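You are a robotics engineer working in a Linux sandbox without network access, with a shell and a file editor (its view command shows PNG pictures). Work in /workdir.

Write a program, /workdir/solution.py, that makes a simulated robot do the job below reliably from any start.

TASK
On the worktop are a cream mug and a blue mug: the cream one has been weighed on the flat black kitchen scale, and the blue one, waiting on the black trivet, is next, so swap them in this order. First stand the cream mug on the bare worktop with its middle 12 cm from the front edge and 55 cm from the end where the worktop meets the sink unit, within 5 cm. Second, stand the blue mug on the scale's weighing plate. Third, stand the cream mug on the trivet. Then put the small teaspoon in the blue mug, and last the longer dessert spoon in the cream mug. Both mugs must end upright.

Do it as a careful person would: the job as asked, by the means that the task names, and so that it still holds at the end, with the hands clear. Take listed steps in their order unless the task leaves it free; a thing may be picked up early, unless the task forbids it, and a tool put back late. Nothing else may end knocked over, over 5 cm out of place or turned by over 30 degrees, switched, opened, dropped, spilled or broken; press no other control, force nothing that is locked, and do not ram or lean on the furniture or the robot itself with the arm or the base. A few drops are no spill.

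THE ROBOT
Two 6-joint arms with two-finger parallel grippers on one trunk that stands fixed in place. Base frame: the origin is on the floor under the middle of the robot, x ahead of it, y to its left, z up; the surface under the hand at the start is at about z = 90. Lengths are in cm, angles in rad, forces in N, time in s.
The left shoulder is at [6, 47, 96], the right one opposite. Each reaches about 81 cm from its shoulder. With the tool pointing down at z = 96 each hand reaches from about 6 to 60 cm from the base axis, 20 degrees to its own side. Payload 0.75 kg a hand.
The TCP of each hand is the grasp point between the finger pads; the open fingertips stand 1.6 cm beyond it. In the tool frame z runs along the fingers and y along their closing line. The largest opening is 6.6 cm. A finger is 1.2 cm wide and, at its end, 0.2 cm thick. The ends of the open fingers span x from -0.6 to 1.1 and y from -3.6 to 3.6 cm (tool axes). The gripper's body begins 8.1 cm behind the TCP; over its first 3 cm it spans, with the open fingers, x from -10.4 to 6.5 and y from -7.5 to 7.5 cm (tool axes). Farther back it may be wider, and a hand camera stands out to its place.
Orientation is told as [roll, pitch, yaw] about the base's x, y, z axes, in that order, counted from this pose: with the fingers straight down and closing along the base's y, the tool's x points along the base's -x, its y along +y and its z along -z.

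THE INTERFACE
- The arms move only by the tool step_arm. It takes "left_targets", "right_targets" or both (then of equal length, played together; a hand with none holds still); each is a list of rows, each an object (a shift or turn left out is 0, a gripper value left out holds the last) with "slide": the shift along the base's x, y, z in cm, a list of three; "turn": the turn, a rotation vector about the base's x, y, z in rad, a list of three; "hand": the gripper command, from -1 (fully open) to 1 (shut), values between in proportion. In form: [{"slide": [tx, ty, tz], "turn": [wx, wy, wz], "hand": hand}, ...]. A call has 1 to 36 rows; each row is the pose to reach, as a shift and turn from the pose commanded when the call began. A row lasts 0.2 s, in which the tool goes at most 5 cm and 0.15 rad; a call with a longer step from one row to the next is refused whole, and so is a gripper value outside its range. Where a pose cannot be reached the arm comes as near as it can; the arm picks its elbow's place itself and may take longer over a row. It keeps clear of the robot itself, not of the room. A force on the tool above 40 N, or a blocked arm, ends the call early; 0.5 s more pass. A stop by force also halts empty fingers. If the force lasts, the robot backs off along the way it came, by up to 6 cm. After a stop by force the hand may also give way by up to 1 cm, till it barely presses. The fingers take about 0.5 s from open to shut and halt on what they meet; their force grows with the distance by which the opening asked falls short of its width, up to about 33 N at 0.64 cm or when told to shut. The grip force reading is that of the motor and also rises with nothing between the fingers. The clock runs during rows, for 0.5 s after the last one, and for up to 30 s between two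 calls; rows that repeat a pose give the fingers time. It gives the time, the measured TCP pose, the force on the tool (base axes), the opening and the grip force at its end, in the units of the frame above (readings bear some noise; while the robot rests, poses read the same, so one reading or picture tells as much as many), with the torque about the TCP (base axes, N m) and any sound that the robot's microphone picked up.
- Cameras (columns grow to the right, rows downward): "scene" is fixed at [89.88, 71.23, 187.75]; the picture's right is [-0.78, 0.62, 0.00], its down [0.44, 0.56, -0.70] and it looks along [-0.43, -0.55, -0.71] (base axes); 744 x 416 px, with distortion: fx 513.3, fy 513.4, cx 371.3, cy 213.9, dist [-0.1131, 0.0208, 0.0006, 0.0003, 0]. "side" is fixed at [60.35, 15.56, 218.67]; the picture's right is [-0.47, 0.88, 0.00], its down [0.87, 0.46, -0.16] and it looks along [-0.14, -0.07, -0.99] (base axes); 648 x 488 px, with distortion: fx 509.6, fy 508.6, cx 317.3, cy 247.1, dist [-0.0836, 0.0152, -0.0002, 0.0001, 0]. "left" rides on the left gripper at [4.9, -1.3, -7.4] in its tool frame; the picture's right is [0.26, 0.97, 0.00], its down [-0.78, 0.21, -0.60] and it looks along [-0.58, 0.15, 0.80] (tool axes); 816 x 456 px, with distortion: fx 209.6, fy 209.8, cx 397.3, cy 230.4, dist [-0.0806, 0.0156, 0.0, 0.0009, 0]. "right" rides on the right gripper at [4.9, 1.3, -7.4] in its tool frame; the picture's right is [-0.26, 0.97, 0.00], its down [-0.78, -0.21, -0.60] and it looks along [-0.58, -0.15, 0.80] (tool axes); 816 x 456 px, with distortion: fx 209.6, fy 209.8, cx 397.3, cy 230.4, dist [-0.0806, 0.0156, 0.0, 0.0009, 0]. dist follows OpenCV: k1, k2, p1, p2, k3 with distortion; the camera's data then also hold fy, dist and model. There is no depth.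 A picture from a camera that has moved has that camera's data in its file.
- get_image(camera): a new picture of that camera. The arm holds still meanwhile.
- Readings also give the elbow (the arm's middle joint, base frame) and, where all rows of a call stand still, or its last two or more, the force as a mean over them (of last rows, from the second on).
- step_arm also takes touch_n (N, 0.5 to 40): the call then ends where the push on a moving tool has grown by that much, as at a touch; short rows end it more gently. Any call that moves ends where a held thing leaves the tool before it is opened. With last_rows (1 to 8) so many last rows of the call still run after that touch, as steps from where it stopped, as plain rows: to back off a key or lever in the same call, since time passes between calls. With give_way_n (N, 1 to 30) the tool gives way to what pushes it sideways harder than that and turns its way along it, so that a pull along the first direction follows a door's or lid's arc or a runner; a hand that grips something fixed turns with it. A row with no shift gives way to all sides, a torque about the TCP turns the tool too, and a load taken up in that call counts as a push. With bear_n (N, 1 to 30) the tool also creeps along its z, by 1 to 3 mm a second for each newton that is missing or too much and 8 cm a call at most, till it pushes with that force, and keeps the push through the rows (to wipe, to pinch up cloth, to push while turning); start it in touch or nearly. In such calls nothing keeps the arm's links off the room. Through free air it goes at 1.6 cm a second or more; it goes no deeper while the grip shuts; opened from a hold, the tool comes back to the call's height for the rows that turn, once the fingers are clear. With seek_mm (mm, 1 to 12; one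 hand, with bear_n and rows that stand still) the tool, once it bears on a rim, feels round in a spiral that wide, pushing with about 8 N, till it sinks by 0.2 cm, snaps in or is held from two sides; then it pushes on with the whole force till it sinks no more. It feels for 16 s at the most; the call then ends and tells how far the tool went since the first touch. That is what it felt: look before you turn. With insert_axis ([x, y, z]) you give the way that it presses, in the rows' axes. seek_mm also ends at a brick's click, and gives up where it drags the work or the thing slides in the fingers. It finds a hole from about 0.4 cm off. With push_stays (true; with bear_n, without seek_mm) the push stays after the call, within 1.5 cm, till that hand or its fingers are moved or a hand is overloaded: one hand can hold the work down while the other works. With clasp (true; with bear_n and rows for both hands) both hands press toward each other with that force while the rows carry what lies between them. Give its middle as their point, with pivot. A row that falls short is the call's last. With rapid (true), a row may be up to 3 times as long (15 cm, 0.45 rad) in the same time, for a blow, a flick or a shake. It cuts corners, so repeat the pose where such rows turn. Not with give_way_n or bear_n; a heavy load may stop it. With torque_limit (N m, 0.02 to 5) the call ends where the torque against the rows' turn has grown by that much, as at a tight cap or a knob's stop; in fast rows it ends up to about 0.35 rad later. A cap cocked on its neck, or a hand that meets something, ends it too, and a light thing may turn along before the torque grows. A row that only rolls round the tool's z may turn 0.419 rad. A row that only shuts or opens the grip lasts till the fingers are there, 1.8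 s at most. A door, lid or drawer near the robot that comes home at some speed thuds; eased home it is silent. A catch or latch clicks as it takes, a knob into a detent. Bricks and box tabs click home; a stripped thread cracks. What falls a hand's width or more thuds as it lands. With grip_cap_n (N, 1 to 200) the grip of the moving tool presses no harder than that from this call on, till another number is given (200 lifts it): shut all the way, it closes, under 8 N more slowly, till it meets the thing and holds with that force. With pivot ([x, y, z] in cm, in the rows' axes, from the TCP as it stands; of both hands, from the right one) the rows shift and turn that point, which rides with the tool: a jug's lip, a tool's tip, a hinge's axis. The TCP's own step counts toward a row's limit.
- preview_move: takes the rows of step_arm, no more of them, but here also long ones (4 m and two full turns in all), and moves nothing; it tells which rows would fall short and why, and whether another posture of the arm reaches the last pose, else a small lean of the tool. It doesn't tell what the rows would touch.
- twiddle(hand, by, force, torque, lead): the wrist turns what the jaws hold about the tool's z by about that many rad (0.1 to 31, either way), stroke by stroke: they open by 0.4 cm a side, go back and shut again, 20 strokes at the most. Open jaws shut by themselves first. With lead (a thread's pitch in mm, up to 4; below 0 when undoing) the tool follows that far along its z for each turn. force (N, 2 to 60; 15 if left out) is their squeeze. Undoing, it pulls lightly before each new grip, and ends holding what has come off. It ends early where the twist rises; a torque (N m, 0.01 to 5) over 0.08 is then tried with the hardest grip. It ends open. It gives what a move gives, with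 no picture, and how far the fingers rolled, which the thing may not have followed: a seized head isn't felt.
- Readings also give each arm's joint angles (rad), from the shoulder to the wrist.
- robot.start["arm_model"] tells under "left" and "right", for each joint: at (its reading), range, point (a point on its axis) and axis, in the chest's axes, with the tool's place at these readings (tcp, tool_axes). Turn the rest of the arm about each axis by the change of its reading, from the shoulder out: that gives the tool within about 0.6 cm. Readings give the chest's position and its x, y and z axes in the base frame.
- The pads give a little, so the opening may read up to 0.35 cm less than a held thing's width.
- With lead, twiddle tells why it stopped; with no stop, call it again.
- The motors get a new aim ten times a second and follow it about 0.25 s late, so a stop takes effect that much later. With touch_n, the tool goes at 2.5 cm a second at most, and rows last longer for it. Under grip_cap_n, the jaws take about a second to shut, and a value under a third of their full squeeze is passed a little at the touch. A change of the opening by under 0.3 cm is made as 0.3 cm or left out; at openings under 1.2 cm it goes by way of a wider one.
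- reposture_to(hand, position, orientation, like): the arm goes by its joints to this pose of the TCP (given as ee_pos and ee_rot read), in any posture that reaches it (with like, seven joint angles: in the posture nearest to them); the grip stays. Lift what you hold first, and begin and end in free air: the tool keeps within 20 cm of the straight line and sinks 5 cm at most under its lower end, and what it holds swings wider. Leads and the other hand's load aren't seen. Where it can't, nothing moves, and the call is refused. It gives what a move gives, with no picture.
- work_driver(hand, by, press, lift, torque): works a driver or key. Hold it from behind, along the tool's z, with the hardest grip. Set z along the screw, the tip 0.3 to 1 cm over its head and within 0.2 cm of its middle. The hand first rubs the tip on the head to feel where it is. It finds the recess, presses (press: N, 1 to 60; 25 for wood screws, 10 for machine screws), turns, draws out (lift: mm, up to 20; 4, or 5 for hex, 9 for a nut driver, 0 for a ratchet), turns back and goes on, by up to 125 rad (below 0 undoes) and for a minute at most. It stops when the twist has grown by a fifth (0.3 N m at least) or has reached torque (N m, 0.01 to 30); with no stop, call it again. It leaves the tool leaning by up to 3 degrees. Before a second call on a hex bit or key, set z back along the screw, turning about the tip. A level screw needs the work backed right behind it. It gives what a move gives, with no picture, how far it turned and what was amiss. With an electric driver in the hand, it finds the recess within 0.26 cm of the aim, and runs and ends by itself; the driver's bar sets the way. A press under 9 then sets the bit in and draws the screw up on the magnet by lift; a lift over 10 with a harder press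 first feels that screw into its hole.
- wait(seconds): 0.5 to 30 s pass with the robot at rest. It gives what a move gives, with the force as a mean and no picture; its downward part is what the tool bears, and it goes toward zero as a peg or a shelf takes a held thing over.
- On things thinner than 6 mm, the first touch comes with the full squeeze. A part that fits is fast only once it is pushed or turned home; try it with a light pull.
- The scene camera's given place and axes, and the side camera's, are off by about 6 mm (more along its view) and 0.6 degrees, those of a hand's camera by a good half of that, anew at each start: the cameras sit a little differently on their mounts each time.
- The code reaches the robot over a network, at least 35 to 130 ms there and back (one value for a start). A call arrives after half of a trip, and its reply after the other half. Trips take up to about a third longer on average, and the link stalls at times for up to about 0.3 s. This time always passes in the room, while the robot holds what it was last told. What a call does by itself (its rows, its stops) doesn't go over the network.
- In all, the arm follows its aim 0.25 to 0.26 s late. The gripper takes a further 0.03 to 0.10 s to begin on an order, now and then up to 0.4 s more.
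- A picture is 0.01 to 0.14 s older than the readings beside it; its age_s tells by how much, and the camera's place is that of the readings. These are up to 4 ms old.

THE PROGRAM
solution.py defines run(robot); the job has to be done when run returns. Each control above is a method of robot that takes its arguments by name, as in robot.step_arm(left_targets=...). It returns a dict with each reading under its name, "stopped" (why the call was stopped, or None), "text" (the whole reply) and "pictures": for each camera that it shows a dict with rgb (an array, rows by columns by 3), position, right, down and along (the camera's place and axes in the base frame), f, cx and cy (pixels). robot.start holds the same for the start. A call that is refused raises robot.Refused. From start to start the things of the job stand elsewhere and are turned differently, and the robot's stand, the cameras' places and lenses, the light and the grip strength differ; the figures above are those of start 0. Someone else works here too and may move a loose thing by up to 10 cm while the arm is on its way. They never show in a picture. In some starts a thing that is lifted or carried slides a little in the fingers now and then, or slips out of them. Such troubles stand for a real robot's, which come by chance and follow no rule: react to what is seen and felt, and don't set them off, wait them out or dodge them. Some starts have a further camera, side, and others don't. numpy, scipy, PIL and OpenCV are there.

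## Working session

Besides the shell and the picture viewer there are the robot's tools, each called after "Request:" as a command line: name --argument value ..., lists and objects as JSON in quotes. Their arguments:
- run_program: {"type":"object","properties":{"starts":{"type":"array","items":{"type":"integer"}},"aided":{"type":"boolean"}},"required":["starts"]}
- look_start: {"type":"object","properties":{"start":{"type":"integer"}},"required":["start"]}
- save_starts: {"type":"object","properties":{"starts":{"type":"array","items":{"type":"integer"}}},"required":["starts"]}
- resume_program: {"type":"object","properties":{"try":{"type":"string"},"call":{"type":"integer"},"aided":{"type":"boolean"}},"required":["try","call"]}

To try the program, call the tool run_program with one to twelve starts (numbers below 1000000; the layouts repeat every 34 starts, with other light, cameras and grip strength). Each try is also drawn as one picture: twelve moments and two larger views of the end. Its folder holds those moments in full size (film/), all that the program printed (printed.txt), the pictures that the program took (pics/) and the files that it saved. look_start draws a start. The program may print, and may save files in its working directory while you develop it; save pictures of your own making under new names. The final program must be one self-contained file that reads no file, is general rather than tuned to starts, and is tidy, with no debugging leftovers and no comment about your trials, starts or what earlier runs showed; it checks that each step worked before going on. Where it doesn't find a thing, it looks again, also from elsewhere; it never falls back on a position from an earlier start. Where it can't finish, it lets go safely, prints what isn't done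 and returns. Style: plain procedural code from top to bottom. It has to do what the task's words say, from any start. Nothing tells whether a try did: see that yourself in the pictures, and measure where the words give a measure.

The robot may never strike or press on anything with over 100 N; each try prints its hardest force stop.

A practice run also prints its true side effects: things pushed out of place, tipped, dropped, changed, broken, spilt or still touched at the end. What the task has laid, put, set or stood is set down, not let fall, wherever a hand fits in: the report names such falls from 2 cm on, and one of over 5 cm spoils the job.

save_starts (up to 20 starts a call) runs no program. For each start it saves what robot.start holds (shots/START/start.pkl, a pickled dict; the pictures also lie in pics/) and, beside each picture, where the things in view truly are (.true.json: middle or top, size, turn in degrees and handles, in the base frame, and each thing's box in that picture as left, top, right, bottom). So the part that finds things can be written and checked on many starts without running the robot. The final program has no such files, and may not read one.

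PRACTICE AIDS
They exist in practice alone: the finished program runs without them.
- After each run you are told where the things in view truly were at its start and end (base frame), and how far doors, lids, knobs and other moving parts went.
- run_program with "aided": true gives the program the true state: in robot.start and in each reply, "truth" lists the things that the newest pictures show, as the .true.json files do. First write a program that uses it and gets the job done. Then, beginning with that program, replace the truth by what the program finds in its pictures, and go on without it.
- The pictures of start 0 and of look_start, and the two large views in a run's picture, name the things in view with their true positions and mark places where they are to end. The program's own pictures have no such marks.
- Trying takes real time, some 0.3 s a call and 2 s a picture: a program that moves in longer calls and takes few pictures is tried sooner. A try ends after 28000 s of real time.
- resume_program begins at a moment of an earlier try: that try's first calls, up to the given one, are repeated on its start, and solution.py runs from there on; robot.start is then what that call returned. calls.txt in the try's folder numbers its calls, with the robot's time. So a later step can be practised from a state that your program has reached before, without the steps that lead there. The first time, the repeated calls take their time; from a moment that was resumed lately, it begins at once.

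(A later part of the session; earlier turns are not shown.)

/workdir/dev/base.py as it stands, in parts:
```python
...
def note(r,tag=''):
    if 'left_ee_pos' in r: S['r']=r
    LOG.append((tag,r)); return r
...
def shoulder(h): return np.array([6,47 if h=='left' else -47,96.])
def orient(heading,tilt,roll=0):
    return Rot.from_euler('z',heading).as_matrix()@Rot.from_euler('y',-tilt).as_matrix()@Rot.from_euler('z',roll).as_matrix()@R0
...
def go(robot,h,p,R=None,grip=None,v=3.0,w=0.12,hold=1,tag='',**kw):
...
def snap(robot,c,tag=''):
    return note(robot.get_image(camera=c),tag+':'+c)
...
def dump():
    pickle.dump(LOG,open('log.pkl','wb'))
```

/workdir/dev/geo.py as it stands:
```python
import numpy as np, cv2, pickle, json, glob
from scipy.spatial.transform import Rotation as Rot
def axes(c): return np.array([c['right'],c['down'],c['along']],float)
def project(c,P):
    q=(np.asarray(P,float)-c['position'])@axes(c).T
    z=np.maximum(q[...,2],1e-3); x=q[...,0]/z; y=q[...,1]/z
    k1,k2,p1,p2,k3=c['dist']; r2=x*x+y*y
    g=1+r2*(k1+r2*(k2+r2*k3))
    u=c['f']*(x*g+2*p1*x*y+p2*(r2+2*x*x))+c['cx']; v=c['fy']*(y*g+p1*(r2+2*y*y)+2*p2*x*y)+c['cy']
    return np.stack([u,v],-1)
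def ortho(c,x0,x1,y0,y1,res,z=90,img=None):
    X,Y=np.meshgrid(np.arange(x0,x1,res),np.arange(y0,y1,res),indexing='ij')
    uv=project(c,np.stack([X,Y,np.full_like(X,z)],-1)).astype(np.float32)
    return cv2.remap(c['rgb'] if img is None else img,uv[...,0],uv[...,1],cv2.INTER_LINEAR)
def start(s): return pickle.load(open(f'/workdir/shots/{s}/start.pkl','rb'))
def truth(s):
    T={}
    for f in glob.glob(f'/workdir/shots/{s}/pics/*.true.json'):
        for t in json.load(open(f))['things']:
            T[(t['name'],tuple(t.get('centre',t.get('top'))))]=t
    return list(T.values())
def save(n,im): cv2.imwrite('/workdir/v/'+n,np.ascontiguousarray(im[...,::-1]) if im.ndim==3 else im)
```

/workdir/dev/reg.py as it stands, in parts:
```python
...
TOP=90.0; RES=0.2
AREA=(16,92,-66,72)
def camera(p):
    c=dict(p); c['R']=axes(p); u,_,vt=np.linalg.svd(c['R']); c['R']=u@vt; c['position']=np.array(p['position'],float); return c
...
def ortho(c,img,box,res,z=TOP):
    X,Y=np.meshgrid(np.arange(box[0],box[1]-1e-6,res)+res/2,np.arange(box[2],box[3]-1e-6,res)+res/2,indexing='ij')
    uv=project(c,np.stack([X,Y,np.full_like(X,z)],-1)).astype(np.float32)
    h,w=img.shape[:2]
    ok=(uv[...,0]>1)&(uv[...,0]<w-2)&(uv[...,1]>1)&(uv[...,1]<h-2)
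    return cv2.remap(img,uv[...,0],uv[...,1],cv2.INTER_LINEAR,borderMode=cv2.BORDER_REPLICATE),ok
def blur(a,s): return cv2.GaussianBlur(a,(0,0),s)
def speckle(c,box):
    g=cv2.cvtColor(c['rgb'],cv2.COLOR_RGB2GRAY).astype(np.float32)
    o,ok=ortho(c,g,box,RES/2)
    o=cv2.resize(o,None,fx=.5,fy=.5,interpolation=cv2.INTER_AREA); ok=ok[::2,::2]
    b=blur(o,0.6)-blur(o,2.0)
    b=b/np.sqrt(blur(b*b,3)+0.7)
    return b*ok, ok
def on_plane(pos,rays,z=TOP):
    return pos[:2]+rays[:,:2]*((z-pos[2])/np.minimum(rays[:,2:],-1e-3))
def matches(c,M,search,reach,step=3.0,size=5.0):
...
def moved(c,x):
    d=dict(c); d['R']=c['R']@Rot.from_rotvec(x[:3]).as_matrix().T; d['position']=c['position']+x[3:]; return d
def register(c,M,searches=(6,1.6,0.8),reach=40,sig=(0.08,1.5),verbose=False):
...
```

```bash
cd /workdir; cat >> dev/reg.py <<'E'
def rays_of(c,uv):
    p=cv2.undistortPointsIter(np.asarray(uv,np.float64).reshape(-1,1,2),np.array([[c['f'],0,c['cx']],[0,c['fy'],c['cy']],[0,0,1.]]),np.array(c['dist'],float),None,None,(3,30,1e-7)).reshape(-1,2)
    return np.c_[p,np.ones(len(p))]@c['R']
def up3(A,z=TOP): return np.c_[A,np.full(len(A),z)]
def bundle(C,tcps):
    """C: cameras as given; returns adjusted"""
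    names=list(C); X={k:np.zeros(6) for k in names}
    for it in range(2):
        sc=moved(C['scene'],X['scene']); M,_=speckle(sc,AREA); obs={}
        for k in names:
            if k=='scene': continue
            r=register(moved(C[k],X[k]),M,searches=(6,1.6) if it==0 else (0.8,))
            if r is None: continue
            A,B,Q=matches(r,M,0.8,40,step=3.0 if k!='side' else 5.0); g=np.linalg.norm(A-B,axis=1)<0.35
            X[k]=np.r_[Rot.from_matrix(r['R'].T@C[k]['R']).as_rotvec(),r['position']-C[k]['position']]
            ray=up3(A[g])-r['position']
            sd=0.03*(0.6+0.25*(np.linalg.norm(ray,axis=1)/ray[:,2])**2)
            obs[k]=(Rot.from_rotvec(-X[k][:3]).apply(ray),Rot.from_rotvec(-X['scene'][:3]).apply(up3(B[g])-sc['position']),sd)
        use=['scene']+list(obs)
        def f(v):
            x=dict(zip(use,v.reshape(-1,6))); out=[]
            s0=C['scene']['position']+x['scene'][3:]
            for k,(ra,rb,sd) in obs.items():
                a=on_plane(C[k]['position']+x[k][3:],Rot.from_rotvec(x[k][:3]).apply(ra)); b=on_plane(s0,Rot.from_rotvec(x['scene'][:3]).apply(rb))
                out.append(((a-b)/sd[:,None]).ravel()*(sc['position'][2]-TOP)/(s0[2]-TOP))
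            for k in use:
                if k in tcps:
                    arm=tcps[k]-C[k]['position']
                    out+= [x[k][:3]/0.05,(x[k][3:]+Rot.from_rotvec(x[k][:3]).apply(arm)-arm)/0.4]
                else: out+=[x[k][:3]/0.007,(C[k]['R']@x[k][3:])/[0.5,0.5,0.9]]
            return np.concatenate(out)
        v=least_squares(f,np.concatenate([X[k] for k in use]),loss='soft_l1',f_scale=2,x_scale=np.tile([.01]*3+[1]*3,len(use))).x
        X.update(zip(use,v.reshape(-1,6)))
    return {k:moved(C[k],X[k]) for k in use},X,np.sqrt((f(v)**2).mean())
E
python3 - <<'E'
import sys,time; sys.path.insert(0,'dev')
from reg import *
out={}
for s in range(40):
    st=start(s); C={k:camera(p) for k,p in st['pictures'].items()}
    t0=time.time()
    D,X,rms=bundle(C,{k:np.array(st[k+'_ee_pos']) for k in('left','right')})
    top=[t for t in truth(s) if t['name']=='clear worktop end'][0]['top']
    out[s]=(D,np.array([top[0]-55,top[1]-24,0]))
    tc=[ (D[k]['position']+Rot.from_rotvec(X[k][:3]).apply(np.array(st[k+'_ee_pos'])-C[k]['position'])-st[k+'_ee_pos']).round(2) for k in ('left','right') if k in D]
    print(s,list(D),round(rms,2),np.degrees(X['scene'][:3]).round(2),X['scene'][3:].round(2),tc,round(time.time()-t0,1))
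pickle.dump(out,open('dev/bundles.pkl','wb'))
E
```

```text
0 ['scene', 'right', 'left', 'side'] 1.17 [ 0.03 -0.18 -0.48] [-0.07  0.24 -0.21] [array([-0.14,  0.26,  0.1 ]), array([ 0.38, -0.18, -0.16])] 2.5
1 ['scene', 'right', 'left', 'side'] 1.18 [ 0.23 -0.21  0.29] [-0.51 -0.98  0.13] [array([-0.06, -0.04,  0.54]), array([0.15, 0.3 , 0.32])] 2.2
2 ['scene', 'right', 'left', 'side'] 1.18 [ 0.11 -0.27 -0.77] [-0.02 -0.26 -0.8 ] [array([-0.09,  0.02,  0.06]), array([0.19, 0.12, 0.62])] 2.3
3 ['scene', 'right', 'left', 'side'] 1.37 [-0.57 -0.28 -0.12] [-0.31 -0.49 -0.71] [array([-0.16,  0.29,  0.21]), array([ 0.21, -0.27,  0.26])] 2.2
4 ['scene', 'right', 'left', 'side'] 1.27 [-0.07  0.04  0.31] [-0.25 -0.61 -0.75] [array([0.11, 0.11, 0.08]), array([0.02, 0.16, 0.41])] 2.0
5 ['scene', 'right', 'left', 'side'] 1.47 [-0.18  0.13 -0.28] [-0.14  0.12  0.75] [array([ 0.07, -0.35, -0.09]), array([-0.09,  0.36,  0.01])] 2.2
6 ['scene', 'right', 'left', 'side'] 1.45 [ 0.07 -0.24  0.34] [ 0.38 -1.1  -0.99] [array([-0.67,  0.3 ,  1.39]), array([ 0.33,  0.02, -0.34])] 2.4
7 ['scene', 'right', 'left', 'side'] 1.4 [-0.38  0.38 -0.24] [ 0.17 -0.07 -0.42] [array([-0.14, -0.05, -0.12]), array([0.25, 0.09, 0.35])] 2.4
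8 ['scene', 'right', 'left', 'side'] 1.23 [-0.27 -0.11 -0.27] [-0.15 -0.36  0.11] [array([-0.3 ,  0.03,  0.25]), array([ 0.3 ,  0.21, -0.11])] 2.4
9 ['scene', 'right', 'left', 'side'] 1.64 [-0.39 -0.64  0.65] [-0.09 -0.53 -0.58] [array([0.69, 0.6 , 0.05]), array([-0.55,  0.02, -0.12])] 2.4
10 ['scene', 'right', 'left', 'side'] 1.24 [-0.2   0.54  0.  ] [ 0.05 -0.23 -0.32] [array([-0.05,  0.  , -0.16]), array([-0.01,  0.27,  0.28])] 2.5
11 ['scene', 'right', 'left', 'side'] 1.41 [ 0.66  0.21 -0.09] [-0.26 -0.27 -0.48] [array([-0.03,  0.51, -0.16]), array([ 0.32, -0.23,  0.12])] 2.1
12 ['scene', 'right', 'left', 'side'] 1.41 [-0.16 -0.24 -0.3 ] [ 0.13 -0.76  0.85] [array([-0.02, -0.12, -0.14]), array([0.2 , 0.52, 0.32])] 2.3
13 ['scene', 'right', 'left', 'side'] 1.15 [ 0.18  0.33 -0.61] [-0.35 -0.67 -0.38] [array([-0.12, -0.01,  0.15]), array([0.13, 0.  , 0.13])] 2.5
14 ['scene', 'right', 'left', 'side'] 1.05 [-0.37 -0.1   0.06] [0.13 0.38 0.09] [array([-0.16, -0.17,  0.26]), array([-0.19,  0.23,  0.31])] 2.3
15 ['scene', 'right', 'left', 'side'] 1.49 [-0.81  0.72 -0.28] [-0.46  0.17  0.46] [array([ 0.27,  0.29, -0.47]), array([ 0.3 , -0.63, -0.11])] 2.2
16 ['scene', 'right', 'left', 'side'] 1.36 [-0.09  0.13 -0.12] [-0.36 -0.62 -0.34] [array([-0.19,  0.21,  0.48]), array([0.14, 0.13, 0.19])] 2.2
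17 ['scene', 'right', 'left', 'side'] 1.37 [ 0.15  0.31 -0.44] [ 0.06 -0.06 -0.04] [array([-0.  ,  0.1 , -0.12]), array([-0.07, -0.04,  0.6 ])] 2.4
18 ['scene', 'right', 'left', 'side'] 1.43 [-0.41  0.75  0.33] [0.11 0.1  0.53] [array([-0.05,  0.02, -0.01]), array([0.11, 0.24, 0.08])] 2.2
19 ['scene', 'right', 'left', 'side'] 1.45 [ 0.45 -0.05 -0.11] [ 0.06  0.11 -0.38] [array([-0.08, -0.06,  0.47]), array([-0.07,  0.14,  0.68])] 2.3
20 ['scene', 'right', 'left', 'side'] 1.47 [ 0.18 -0.91 -0.31] [-0.19  0.09 -0.42] [array([0.09, 0.09, 0.04]), array([-0.06, -0.05,  0.46])] 2.2
21 ['scene', 'right', 'left', 'side'] 1.53 [-0.08  0.04  0.01] [-0.35  0.21 -0.04] [array([ 0.1 ,  0.24, -0.11]), array([ 0.44, -0.71, -0.15])] 2.4
22 ['scene', 'right', 'left', 'side'] 1.45 [ 0.65 -0.21  0.31] [0.63 1.17 0.62] [array([ 0.  ,  0.01, -0.36]), array([ 0.06, -0.29, -0.12])] 2.5
23 ['scene', 'right', 'left', 'side'] 1.31 [-0.26  0.57  0.27] [-0.12 -0.97 -0.85] [array([ 0.04,  0.25, -0.27]), array([-0.32, -0.11,  0.61])] 2.2
24 ['scene', 'right', 'left', 'side'] 1.81 [-0.1   0.3  -0.02] [ 0.05 -0.77  0.29] [array([-0.02,  0.17, -0.17]), array([0.06, 0.35, 0.1 ])] 2.4
25 ['scene', 'right', 'left', 'side'] 1.32 [ 0.22  0.46 -0.21] [-0.18  0.25 -0.14] [array([ 0.04,  0.35, -0.35]), array([ 0.22, -0.62, -0.68])] 2.3
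26 ['scene', 'right', 'left', 'side'] 1.44 [-0.21  0.52  0.37] [-0.3   0.21 -0.4 ] [array([ 0.11, -0.04,  0.5 ]), array([ 0.21, -0.28,  0.05])] 2.4
27 ['scene', 'right', 'left', 'side'] 1.64 [ 0.17  0.15 -0.25] [-0.14  0.13  0.22] [array([-0.1 ,  0.4 , -0.36]), array([ 0.13, -0.3 ,  0.59])] 2.5
28 ['scene', 'right', 'left', 'side'] 1.64 [ 0.67  0.12 -0.02] [-0.2  -0.67 -0.39] [array([-0.12,  0.35,  0.01]), array([ 0.2 , -0.22,  0.11])] 2.3
29 ['scene', 'right', 'left', 'side'] 1.73 [0.09 0.56 0.51] [0.27 0.35 0.17] [array([ 0.2 , -0.17,  0.32]), array([-0.16,  0.37,  0.04])] 2.3
30 ['scene', 'right', 'left', 'side'] 1.19 [ 0.11 -0.34 -0.1 ] [ 0.18 -0.27 -0.6 ] [array([-0.4 , -0.05,  0.6 ]), array([ 0.07, -0.02, -0.24])] 2.7
31 ['scene', 'right', 'left', 'side'] 1.79 [ 0.02  0.38 -0.06] [ 0.33  0.37 -0.12] [array([-0.33,  0.05, -0.15]), array([-0.16, -0.05,  0.09])] 2.4
32 ['scene', 'right', 'left', 'side'] 1.61 [-0.06 -0.29 -0.3 ] [ 0.28 -0.51  0.84] [array([ 0.08, -0.2 , -0.07]), array([ 0.17,  0.28, -0.02])] 2.4
33 ['scene', 'right', 'left', 'side'] 1.42 [ 0.13  0.1  -0.19] [-0.29 -0.62 -0.83] [array([ 0.29,  0.58, -0.11]), array([-0.12, -0.46,  0.15])] 2.5
34 ['scene', 'right', 'left', 'side'] 1.22 [-0.02 -0.59 -0.29] [-0.07 -0.36 -0.6 ] [array([0.07, 0.17, 0.43]), array([-0.24, -0.14, -0.16])] 2.3
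35 ['scene', 'right', 'left', 'side'] 1.27 [ 0.07 -0.03 -0.52] [ 0.1   0.1  -0.56] [array([-0.19, -0.14,  0.35]), array([ 0.05,  0.09, -0.05])] 2.3
36 ['scene', 'right', 'left', 'side'] 1.79 [ 0.14  0.43 -0.21] [-0.3  -0.75 -0.62] [array([-0.36,  0.25,  0.03]), array([0.45, 0.04, 0.31])] 2.5
37 ['scene', 'right', 'left', 'side'] 1.76 [-0.06  0.27 -0.31] [-0.06 -0.21  0.45] [array([-0.02,  0.21,  0.19]), array([ 0.06, -0.3 , -0.07])] 2.4
38 ['scene', 'right', 'left', 'side'] 1.38 [-0.25  0.66 -0.33] [ 0.41  0.56 -0.87] [array([-0.42, -0.37, -0.52]), array([-0.04,  0.1 ,  0.79])] 2.3
39 ['scene', 'right', 'left', 'side'] 1.35 [0.59 0.   0.28] [-0.24 -0.65  0.6 ] [array([-0.12, -0.33,  0.03]), array([0.09, 0.36, 1.08])] 2.1
```

```bash
cd /workdir; python3 - <<'E'
import sys,time; sys.path.insert(0,'dev')
from reg import *
B=pickle.load(open('dev/bundles.pkl','rb'))
def shifted(c,o): d=dict(c); d['position']=c['position']-o; return d
cams={s:{k:shifted(c,o) for k,c in D.items()} for s,(D,o) in B.items()}
M,_=speckle(cams[0]['side'],AREA)
for it in range(2):
    acc=np.zeros_like(M); n=np.zeros_like(M); offs=[]; col=[]
    for s in cams:
        c=cams[s]['side']; r=register(c,M,searches=(3,0.8),sig=(0.02,1.5))
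        b,ok=speckle(r,AREA); acc+=b; n+=ok
        A,Bm,Q=matches(c,M,3,40,step=6); d=Bm-A; m=np.median(d,0); g=np.linalg.norm(d-m,axis=1)<1
        co=np.linalg.lstsq(np.c_[np.ones(g.sum()),(A[g]-[45,0])/100],d[g],rcond=None)[0]
        offs.append(co.ravel())
    M=acc/np.maximum(n,3); M=(M/np.sqrt(blur(M*M,3)+0.02)).astype(np.float32)
    offs=np.array(offs); print(offs.mean(0).round(2),offs.std(0).round(2))
co=offs.mean(0).reshape(3,2)
X,Y=np.meshgrid(np.arange(AREA[0],AREA[1]-1e-6,RES)+RES/2,np.arange(AREA[2],AREA[3]-1e-6,RES)+RES/2,indexing='ij')
d=co[0]+((X-45)/100)[...,None]*co[1]+(Y/100)[...,None]*co[2]
M=cv2.remap(M,((Y+d[...,1]-AREA[2])/RES-.5).astype(np.float32),((X+d[...,0]-AREA[0])/RES-.5).astype(np.float32),cv2.INTER_CUBIC)
np.save('dev/refmap.npy',M)
col=[]
for s in cams:
    r=register(cams[s]['side'],M,searches=(3,0.8),sig=(0.02,1.5)); o,ok=ortho(r,r['rgb'],AREA,0.1); col.append(o)
im=np.median(np.array(col),0).astype(np.uint8)
for x in (22,88): im[int((x-AREA[0])/.1),::8]=(255,0,0)
im[::8,int((60-AREA[2])/.1)]=(255,0,0)
save('a.png',im)
E
```

```text
[ 0.26  0.02 -0.04 -0.12  0.1  -0.03] [0.19 0.21 0.23 0.27 0.27 0.23]
[ 0.26  0.02 -0.03 -0.11  0.1  -0.03] [0.19 0.21 0.24 0.28 0.27 0.23]
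```

View /workdir/v/a.png

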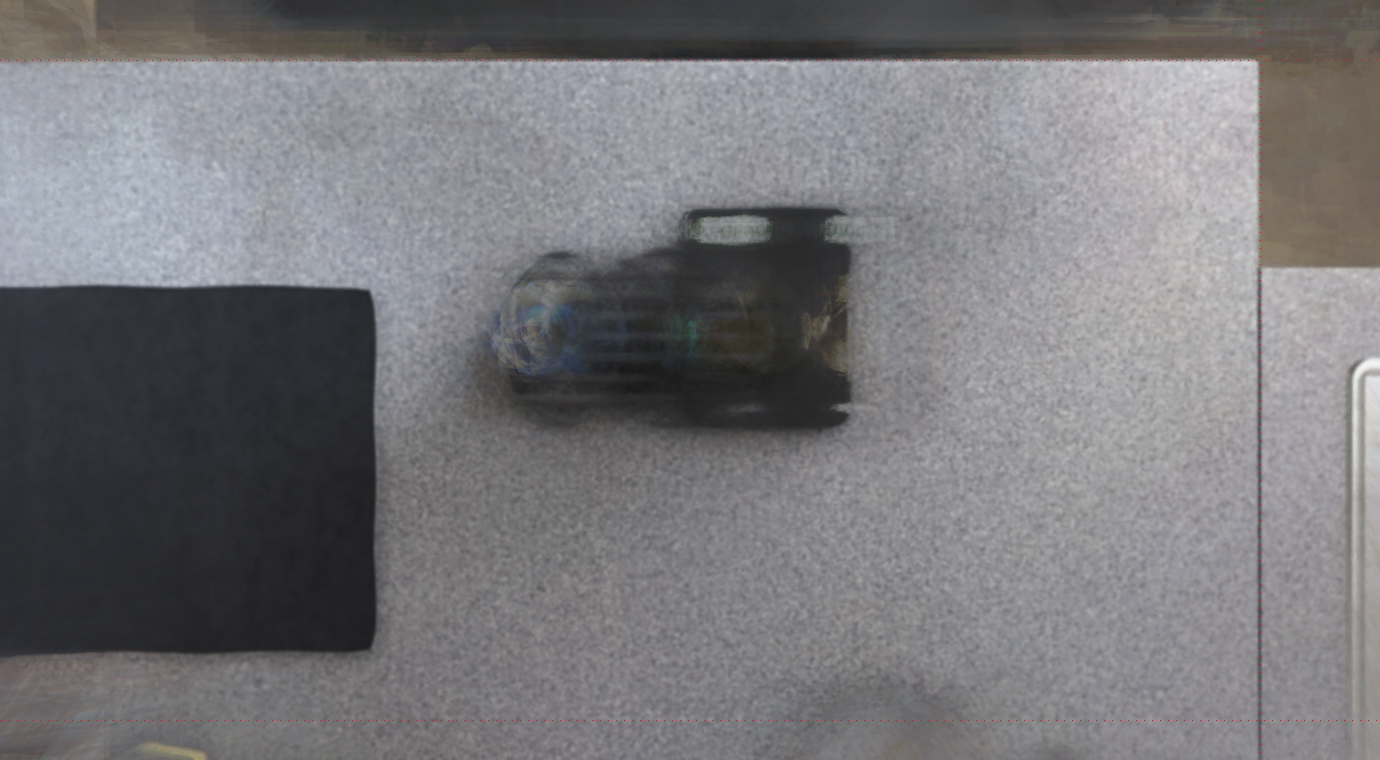

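```bash
cd /workdir; cat > dev/an1.py <<'E'
import sys,time; sys.path.insert(0,'/workdir/dev')
from reg import *
R0=np.diag([-1.0,1.0,-1.0])
L=pickle.load(open(sys.argv[1]+'/log.pkl','rb'))
st=L[0][1]; C={k:camera(p) for k,p in st['pictures'].items()}
D,X,rms=bundle(C,{k:np.array(st[k+'_ee_pos']) for k in('left','right')})
M,_=speckle(D['side'],AREA)
for t,r in L:
    if 'left_ee_pos' in r: last=r
    for h,p in r.get('pictures',{}).items():
        if h not in('left','right'): continue
        c=camera(p); g=register(c,M); tcp=np.array(last[h+'_ee_pos']); Rt=Rot.from_euler('xyz',last[h+'_ee_rot']).as_matrix()@R0
        if g is None: print(t,h,tcp,None); continue
        e=g['position']+Rot.from_rotvec(g['x'][:3]).apply(tcp-c['position'])-tcp
        print(t,h,tcp,np.round(last[h+'_joint angles'],2)[[0,1,3,4,5,6]],g['n'],round(g['rms'],3),'base',np.degrees(g['x'][:3]).round(1),'tool',np.degrees(Rt.T@g['x'][:3]).round(1),'dp',e.round(2),'tool',(Rt.T@e).round(2))
E
python3 dev/an1.py runs/004_start0
```

```text
start right [ 30.05 -46.98 115.76] [ 0.   -0.34  1.58  0.    1.9   0.  ] 122 0.029 base [-1.1 -0.9  2.5] tool [ 1.1 -0.9 -2.5] dp [ 0.39 -0.18 -0.15] tool [-0.39 -0.18  0.15]
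start left [ 30.04  46.98 115.82] [ 0.   -0.34  1.58 -0.    1.9   0.  ] 158 0.019 base [ 3.4  0.  -3. ] tool [-3.4  0.   3. ] dp [-0.14  0.27  0.1 ] tool [ 0.15  0.27 -0.1 ]
:left left [ 30.49  24.49 107.82] [ 0.74 -0.08  1.61  0.    1.63  0.33] 181 0.024 base [ 3.1 -2.3 -3.7] tool [-3.8 -0.8  3.7] dp [ 0.22  0.23 -0.08] tool [-0.11  0.3   0.08]
:left left [ 30.49  24.07 102.47] [ 0.75 -0.08  1.78  0.    1.43  0.33] 150 0.024 base [ 3.1 -2.3 -4.2] tool [-3.7 -0.8  4.3] dp [ 0.23  0.27 -0.09] tool [-0.1   0.34  0.09]
:left left [30.68 24.08 96.03] [ 0.75 -0.02  1.93 -0.    1.22  0.33] 99 0.011 base [ 3.  -2.2 -4.8] tool [-3.6 -0.8  4.8] dp [ 0.18  0.3  -0.1 ] tool [-0.04  0.35  0.1 ]
:left left [ 37.97  20.5  112.39] [0.69 0.23 1.05 0.01 1.85 0.  ] 213 0.019 base [ 3.  -2.2 -3.1] tool [-3.6  0.2  3.1] dp [ 0.11  0.22 -0.1 ] tool [0.06 0.24 0.1 ]
:left left [ 43.9   15.98 107.  ] [ 0.69  0.23  1.27  0.    1.32 -0.  ] 137 0.02 base [ 3.7 -2.9 -3.4] tool [-3.4  0.2  4.7] dp [ 0.04  0.17 -0.3 ] tool [0.17 0.16 0.25]
:left left [ 46.77  13.77 105.42] [ 0.68  0.1   1.65  0.    0.6  -0.  ] 58 0.012 base [ 4.5 -3.6 -3.2] tool [-1.9  0.1  6.3] dp [-0.21 -0.17 -0.53] tool [ 0.41 -0.26  0.34]
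:left left [ 46.74  13.61 106.14] None
:left left [ 47.95  12.81 113.11] None
:right right [ 29.87  -5.17 109.46] [ 1.05  0.08  1.44 -0.    1.11  0.01] 64 0.019 base [-0.2 -2.7  2.2] tool [ 1.  -1.2 -3.1] dp [0.47 0.27 0.08] tool [-0.45 -0.27  0.16]
```

```bash
cd /workdir; cat > dev/e2.py <<'E'
def run(robot):
    note(robot.start,'start')
    for h,sg in (('left',-1),('right',1)):
        sh=shoulder(h)
        def at(a,d,z,tilt,roll):
            a=np.radians(a)*sg
            p=np.array([sh[0]+d*np.cos(a),sh[1]+d*np.sin(a),z])
            go(robot,h,p,orient(a,np.radians(tilt),np.radians(roll)),tag='p',v=4,w=0.14); snap(robot,h)
        other='left' if h=='right' else 'right'
        go(robot,other,[28,-sg*-47,120],orient(0,0),v=4)
        for a in [(20,32,118,0,0),(20,32,100,0,0),(20,32,100,0,80),(20,32,100,0,160),(20,32,105,0,0),(20,32,100,0,-80),(20,32,100,0,-160),(25,34,112,0,-60),(40,45,112,0,0),(45,48,112,20,0),(45,52,112,40,0),(50,58,112,55,0),(45,66,112,55,0),(35,60,120,55,0),(35,60,120,60,90),(35,60,120,60,170),(35,62,120,90,170),(35,72,120,90,170),(35,60,120,70,90),(35,50,120,45,0),(10,30,120,0,0)]:
            at(*a)
    dump()
E
cat dev/base.py dev/e2.py > solution.py
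```

```text
(no output)
```

Request:
run_program --starts '[0,4,5]'

```text
start 0: the program ran to its end; ended at 106 s after 86 calls; force stops 0; side effects: none; picture: runs/005_start0/film.png
truly, at the start (base frame, cm): mug middle [49.8, 9.3, 96.5], turned -90.0 degrees; clear worktop end top [55.0, 24.0, 90.0], turned -90.0 degrees; mug middle [50.0, -8.7, 96.5], turned -90.0 degrees; kitchen scale pan top [49.8, 11.1, 91.8], turned -90.0 degrees; trivet top [50.0, -6.9, 91.8], turned -90.0 degrees; teaspoon middle [28.8, 25.0, 90.7], turned 156.0 degrees; spoon middle [29.9, -18.7, 90.9], turned 174.0 degrees; new carbon filter middle [63.0, -55.0, 90.3], its own corners [[45.1, -29.0, 90.4], [45.2, -81.2, 90.4], [80.9, -81.2, 90.4], [81.0, -28.9, 90.4]], 100% lying open; top drawer unit drawer middle [45.7, -57.7, 77.8], slid to 0.0 (shut 0.0, open 47.5); new grease filter middle [63.0, -55.0, 90.1], its own corners [[45.1, -29.0, 90.1], [45.2, -81.2, 90.1], [80.9, -81.2, 90.1], [80.9, -28.9, 90.1]], 100% lying open
truly, at the end (base frame, cm): mug middle [49.8, 9.3, 96.5], turned -90.0 degrees; clear worktop end top [55.0, 24.0, 90.0], turned -90.0 degrees; mug middle [50.0, -8.7, 96.5], turned -90.0 degrees; kitchen scale pan top [49.8, 11.1, 91.8], turned -90.0 degrees; trivet top [50.0, -6.9, 91.8], turned -90.0 degrees; teaspoon middle [28.8, 25.0, 90.7], turned 156.0 degrees; spoon middle [29.9, -18.7, 90.9], turned 174.0 degrees; new carbon filter middle [63.0, -55.0, 90.3], its own corners [[45.1, -29.0, 90.4], [45.2, -81.2, 90.4], [80.9, -81.2, 90.4], [81.0, -28.9, 90.4]], 100% lying open; new grease filter middle [63.0, -55.0, 90.1], its own corners [[45.1, -29.0, 90.1], [45.2, -81.2, 90.1], [80.9, -81.2, 90.1], [80.9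, -28.9, 90.1]], 100% lying open
truly, parts that move: top drawer unit drawer slides from 0 (shut) to 475 (open) mm: 0 at the start, 0 to 0 on the way, 0 at the end; kitchen scale tare button slides from 0 (shut) to 2 (open) mm: -0 at the start, -0 to -0 on the way, -0 at the end
01, 0.0, 1.885, -0.021, 1.368, 2.803] None []
p t 77.6 pos [ 36.73 -32.89 111.84] err [-0.08 -0.26 -0.16] rot err [ 0.4  1.1 -1. ] F [-12.3, -6.3, -11.7] w 6.6 0.1 q [0.422, -0.045, 0.0, 1.429, 0.016, 1.772, 1.052] None []
p t 80.5 pos [ 40.62 -17.94 111.91] err [ 0.15  0.13 -0.09] rot err [-0.2  1.1 -0. ] F [-18.3, -16.1, -15.9] w 6.6 0.1 q [0.693, 0.414, 0.0, 0.789, 0.01, 1.955, -0.002] None []
p t 81.9 pos [ 40.24 -12.72 110.75] err [ 0.3   0.34 -1.25] rot err [-1.   1.   0.4] F [15.7, 15.5, 11.1] w 6.6 0.1 q [0.785, 0.232, 0.0, 1.143, 0.002, 1.443, -0.007] None []
p t 83.4 pos [ 42.81 -10.24 111.89] err [ 0.04 -0.01 -0.11] rot err [-0.1 -0.3 -0.2] F [14.0, 12.7, 8.1] w 6.6 0.1 q [0.787, 0.112, 0.0, 1.391, -0.01, 0.941, 0.005] None []
p t 84.7 pos [ 42.85  -3.04 113.57] err [-0.43 -0.47  1.57] rot err [ 1.1 -1.  -0. ] F [2.0, -0.6, 6.8] w 6.6 0.1 q [0.874, 0.162, 0.0, 1.41, -0.003, 0.585, 0.002] None []
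p t 86.1 pos [ 5.2510e+01 -7.0000e-02  1.1126e+02] err [-0.16  0.26 -0.74] rot err [-0.1  0.   0.4] F [-18.1, -18.1, -11.2] w 6.6 0.1 q [0.789, 0.515, 0.0, 0.937, 0.005, 0.735, -0.007] None []
p t 87.8 pos [ 55.95 -11.64 117.88] err [ 0.8   0.95 -2.12] rot err [-1.1  1.8  0. ] F [-1.5, -0.4, -9.6] w 6.6 0.0 q [0.616, 0.368, 0.0, 0.93, -0.002, 0.92, 0.005] None []
p t 91.1 pos [ 55.31 -12.94 120.69] err [ 0.16 -0.35  0.69] rot err [0.1 2.9 2.6] F [17.5, 12.6, 11.1] w 6.6 0.0 q [0.578, 0.29, 0.0, 1.0, 0.11, 0.85, -1.66] None []
p t 94.2 pos [ 55.25 -12.84 120.07] err [ 0.1  -0.25  0.07] rot err [-0.2  2.5  1.8] F [17.2, 10.6, 10.5] w 6.6 0.1 q [0.586, 0.278, 0.0, 1.04, 0.08, 0.813, -3.033] None []
p t 96.0 pos [ 56.4  -11.68 121.08] err [-0.39 -0.24  1.08] rot err [ 0.2 -1.   0.1] F [10.3, 5.5, 7.1] w 6.6 0.1 q [0.611, 0.199, 0.0, 1.487, -0.007, -0.131, -2.969] None []
p t 97.5 pos [ 64.57  -5.81 120.15] err [-0.41 -0.11  0.15] rot err [ 0.2 -0.5  0.2] F [-22.2, -15.6, -9.8] w 6.6 0.0 q [0.613, 0.593, 0.0, 0.895, 0.019, 0.07, -2.988] None []
p t 100.6 pos [ 55.7  -11.98 118.63] err [ 0.55  0.61 -1.37] rot err [-1.7  1.7 -0.8] F [15.0, 12.3, 4.0] w 6.6 0.0 q [0.623, 0.222, 0.0, 1.272, -0.063, 0.468, -1.513] None []
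p t 103.9 pos [ 46.81 -18.34 120.19] err [-0.15 -0.02  0.19] rot err [-3.3  1.4 -1.5] F [-0.4, 0.6, -8.5] w 6.6 0.0 q [0.635, 0.072, 0.0, 1.176, -0.063, 1.162, 0.038] None []
p t 106.2 pos [ 35.83 -42.27 121.34] err [ 0.29 -0.48  1.34] rot err [ 0.4 -1.  -0.5] F [2.6, 2.3, -6.0] w 6.6 0.1 q [0.155, -0.07, 0.0, 1.121, 0.003, 2.073, -0.01] None []

start 4: the program ran to its end; ended at 105 s after 86 calls; force stops 0; side effects: none; picture: runs/005_start4/film.png
truly, at the start (base frame, cm): mug middle [49.8, 8.5, 96.5], turned -90.0 degrees; clear worktop end top [55.0, 14.0, 90.0], turned -90.0 degrees; mug middle [50.0, -9.5, 96.5], turned -90.0 degrees; kitchen scale pan top [49.8, 10.3, 91.8], turned -90.0 degrees; trivet top [50.0, -7.7, 91.8], turned -90.0 degrees; teaspoon middle [32.6, 28.8, 90.7], turned 128.0 degrees; spoon middle [28.4, -28.8, 90.9], turned 60.0 degrees
truly, at the end (base frame, cm): mug middle [49.8, 8.5, 96.5], turned -90.0 degrees; clear worktop end top [55.0, 14.0, 90.0], turned -90.0 degrees; mug middle [50.0, -9.5, 96.5], turned -90.0 degrees; kitchen scale pan top [49.8, 10.3, 91.8], turned -90.0 degrees; trivet top [50.0, -7.7, 91.8], turned -90.0 degrees; teaspoon middle [32.6, 28.8, 90.7], turned 128.0 degrees; spoon middle [28.4, -28.8, 90.9], turned 60.0 degrees
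truly, parts that move: kitchen scale tare button slides from 0 (shut) to 2 (open) mm: -0 at the start, -0 to -0 on the way, -0 at the end
, 0.0, 1.894, -0.007, 1.353, 2.791] None []
p t 76.5 pos [ 36.58 -32.81 111.7 ] err [-0.23 -0.18 -0.3 ] rot err [-0.   0.9 -0.6] F [-13.6, -7.1, -12.4] w 6.6 0.0 q [0.431, -0.049, 0.0, 1.44, 0.007, 1.766, 1.054] None []
p t 79.3 pos [ 40.73 -17.89 111.8 ] err [ 0.26  0.18 -0.2 ] rot err [ 0.2  0.7 -0.1] F [-20.3, -17.2, -18.3] w 6.6 0.1 q [0.693, 0.41, 0.0, 0.798, 0.01, 1.943, 0.0] None []
p t 80.7 pos [ 40.26 -12.65 110.55] err [ 0.32  0.41 -1.45] rot err [-1.3  1.3  0.4] F [19.3, 17.8, 10.8] w 6.6 0.1 q [0.787, 0.239, 0.0, 1.138, 0.002, 1.449, -0.007] None []
p t 82.1 pos [ 42.74 -10.21 111.87] err [-0.03  0.02 -0.13] rot err [-0.3 -0.   0. ] F [15.8, 14.5, 9.6] w 6.6 0.1 q [0.787, 0.113, 0.0, 1.388, -0.005, 0.948, 0.002] None []
p t 83.3 pos [ 43.22  -3.35 113.78] err [-0.06 -0.78  1.78] rot err [ 1.7 -1.2 -0.3] F [2.3, 1.5, 7.8] w 6.6 0.0 q [0.862, 0.157, 0.0, 1.415, 0.014, 0.574, -0.014] None []
p t 84.8 pos [ 5.2380e+01 -6.0000e-02  1.1114e+02] err [-0.29  0.27 -0.86] rot err [-0.3  0.4  0.5] F [-19.5, -19.5, -11.6] w 6.6 0.1 q [0.791, 0.513, 0.0, 0.939, 0.003, 0.74, -0.003] None []
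p t 86.4 pos [ 55.9  -11.7  118.24] err [ 0.75  0.89 -1.76] rot err [-0.9  0.6 -0.3] F [20.9, 17.1, 11.2] w 6.6 0.0 q [0.62, 0.358, 0.0, 0.944, -0.017, 0.899, 0.012] None []
p t 89.6 pos [ 55.23 -12.76 120.22] err [ 0.08 -0.17  0.22] rot err [-0.5  3.2  1.8] F [21.9, 15.7, 14.9] w 6.6 0.0 q [0.588, 0.291, 0.0, 1.009, 0.08, 0.848, -1.632] None []
p t 92.7 pos [ 55.17 -12.67 120.1 ] err [ 0.02 -0.08  0.1 ] rot err [-0.   2.5  2.2] F [22.7, 13.8, 13.9] w 6.6 0.0 q [0.588, 0.281, 0.0, 1.037, 0.091, 0.815, -3.04] None []
p t 94.6 pos [ 56.38 -11.59 121.05] err [-0.41 -0.15  1.05] rot err [-0.1 -1.  -0. ] F [11.1, 6.7, 6.9] w 6.6 0.0 q [0.613, 0.201, 0.0, 1.485, 0.01, -0.129, -2.99] None []
p t 96.2 pos [ 64.52  -6.47 120.25] err [-0.46 -0.77  0.25] rot err [ 0.1 -0.6 -0.3] F [-23.0, -18.1, -9.0] w 6.6 0.2 q [0.606, 0.574, 0.0, 0.929, -0.031, 0.059, -2.939] None []
p t 99.3 pos [ 55.94 -11.51 118.65] err [ 0.79  1.08 -1.35] rot err [-1.5  1.2 -1.1] F [17.9, 15.0, 6.9] w 6.6 0.0 q [0.632, 0.236, 0.0, 1.258, -0.093, 0.459, -1.484] None []
p t 102.5 pos [ 46.85 -18.18 120.2 ] err [-0.11  0.14  0.2 ] rot err [-3.1  1.5 -1.9] F [1.9, 1.4, -8.7] w 6.6 0.2 q [0.641, 0.077, 0.0, 1.169, -0.07, 1.166, 0.052] None []
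p t 104.7 pos [ 35.69 -42.61 121.48] err [ 0.15 -0.82  1.48] rot err [ 0.5 -0.7 -0.4] F [2.0, 2.0, -6.8] w 6.6 0.0 q [0.141, -0.07, 0.0, 1.112, 0.009, 2.086, -0.021] None []

start 5: the program ran to its end; ended at 112 s after 86 calls; force stops 0; side effects: none; picture: runs/005_start5/film.png
truly, at the start (base frame, cm): mug middle [54.8, 10.6, 96.5], turned -90.0 degrees; clear worktop end top [60.0, 19.0, 90.0], turned -90.0 degrees; mug middle [55.0, -7.4, 96.5], turned -90.0 degrees; kitchen scale pan top [54.8, 12.4, 91.8], turned -90.0 degrees; trivet top [55.0, -5.6, 91.8], turned -90.0 degrees; teaspoon middle [41.3, 32.4, 90.7], turned -4.0 degrees; spoon middle [36.4, -23.4, 90.9], turned 0.0 degrees
truly, at the end (base frame, cm): mug middle [54.8, 10.6, 96.5], turned -90.0 degrees; clear worktop end top [60.0, 19.0, 90.0], turned -90.0 degrees; mug middle [55.0, -7.4, 96.5], turned -90.0 degrees; kitchen scale pan top [54.8, 12.4, 91.8], turned -90.0 degrees; trivet top [55.0, -5.6, 91.8], turned -90.0 degrees; teaspoon middle [41.3, 32.4, 90.7], turned -4.0 degrees; spoon middle [36.4, -23.4, 90.9], turned 0.0 degrees
truly, parts that move: kitchen scale tare button slides from 0 (shut) to 2 (open) mm: -0 at the start, -0 to -0 on the way, -0 at the end; top drawer unit drawer slides from 0 (shut) to 475 (open) mm: 0 at the start, 0 to 0 on the way, 0 at the end
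0.0, 1.892, -0.019, 1.361, 2.805] None []
p t 81.7 pos [ 36.74 -32.68 111.92] err [-0.07 -0.05 -0.08] rot err [ 0.2  1.3 -0.4] F [-12.8, -7.1, -12.1] w 6.59 0.0 q [0.428, -0.037, 0.0, 1.417, 0.014, 1.782, 1.047] None []
p t 84.7 pos [ 40.53 -18.03 111.86] err [ 0.06  0.04 -0.14] rot err [ 0.   0.9 -0.3] F [-14.6, -11.6, -11.0] w 6.59 0.0 q [0.693, 0.403, 0.0, 0.808, 0.012, 1.944, 0.003] None []
p t 86.3 pos [ 40.36 -12.67 110.86] err [ 0.42  0.39 -1.14] rot err [-1.2  1.1  0.3] F [16.6, 16.6, 12.0] w 6.59 0.0 q [0.785, 0.239, 0.0, 1.129, 0.0, 1.454, -0.007] None []
p t 87.9 pos [ 42.73 -10.21 111.83] err [-0.04  0.02 -0.17] rot err [-0.1 -0.2  0.1] F [15.0, 13.9, 8.3] w 6.59 0.1 q [0.787, 0.11, 0.0, 1.396, -0.003, 0.937, -0.002] None []
p t 89.3 pos [ 42.89  -3.06 113.66] err [-0.39 -0.49  1.66] rot err [ 1.5 -1.  -0.3] F [2.3, 3.4, 8.3] w 6.59 0.0 q [0.873, 0.161, 0.0, 1.414, -0.002, 0.576, 0.007] None []
p t 90.9 pos [ 52.39  -0.16 111.09] err [-0.28  0.17 -0.91] rot err [-0.6  0.3  0.5] F [-19.5, -19.7, -11.3] w 6.59 0.1 q [0.791, 0.513, 0.0, 0.939, 0.0, 0.744, -0.007] None []
p t 92.7 pos [ 56.15 -12.04 118.  ] err [ 1.    0.55 -2.  ] rot err [-1.2  1.8 -0.3] F [-2.8, -0.8, -10.5] w 6.59 0.0 q [0.609, 0.368, 0.0, 0.927, -0.002, 0.925, 0.003] None []
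p t 96.2 pos [ 55.19 -12.52 120.57] err [0.04 0.07 0.57] rot err [-0.2  3.2  3.2] F [15.4, 11.1, 8.0] w 6.59 0.1 q [0.583, 0.298, 0.0, 0.986, 0.112, 0.862, -1.663] None []
p t 99.2 pos [ 55.18 -12.81 120.  ] err [ 0.03 -0.22  0.  ] rot err [0.3 2.6 1.8] F [22.0, 14.2, 12.4] w 6.59 0.0 q [0.586, 0.274, 0.0, 1.051, 0.087, 0.805, -3.033] None []
p t 101.0 pos [ 56.54 -11.59 121.23] err [-0.25 -0.15  1.23] rot err [-0.  -0.9  0. ] F [10.2, 7.0, 6.5] w 6.59 0.0 q [0.613, 0.204, 0.0, 1.475, 0.01, -0.12, -2.986] None []
p t 102.5 pos [ 64.58  -5.91 120.02] err [-0.4  -0.21  0.02] rot err [ 0.5 -0.5 -0.2] F [-22.6, -18.6, -8.9] w 6.59 0.1 q [0.613, 0.592, 0.0, 0.908, -0.086, 0.059, -2.882] None []
p t 105.7 pos [ 55.75 -11.89 118.94] err [ 0.6   0.7  -1.06] rot err [-1.7  0.9 -0.6] F [16.6, 13.1, 5.8] w 6.59 0.0 q [0.625, 0.223, 0.0, 1.269, -0.066, 0.459, -1.518] None []
p t 109.2 pos [ 46.75 -18.56 119.93] err [-0.21 -0.24 -0.07] rot err [-2.9  1.6 -1.5] F [-1.0, 0.2, -9.4] w 6.59 0.1 q [0.628, 0.061, 0.0, 1.197, -0.052, 1.15, 0.035] None []
p t 111.6 pos [ 35.7  -42.03 121.39] err [ 0.16 -0.24  1.39] rot err [ 0.3 -0.6 -0.6] F [-1.6, 0.5, -11.2] w 6.59 0.1 q [0.164, -0.068, 0.0, 1.114, 0.003, 2.084, 0.0] None []
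```

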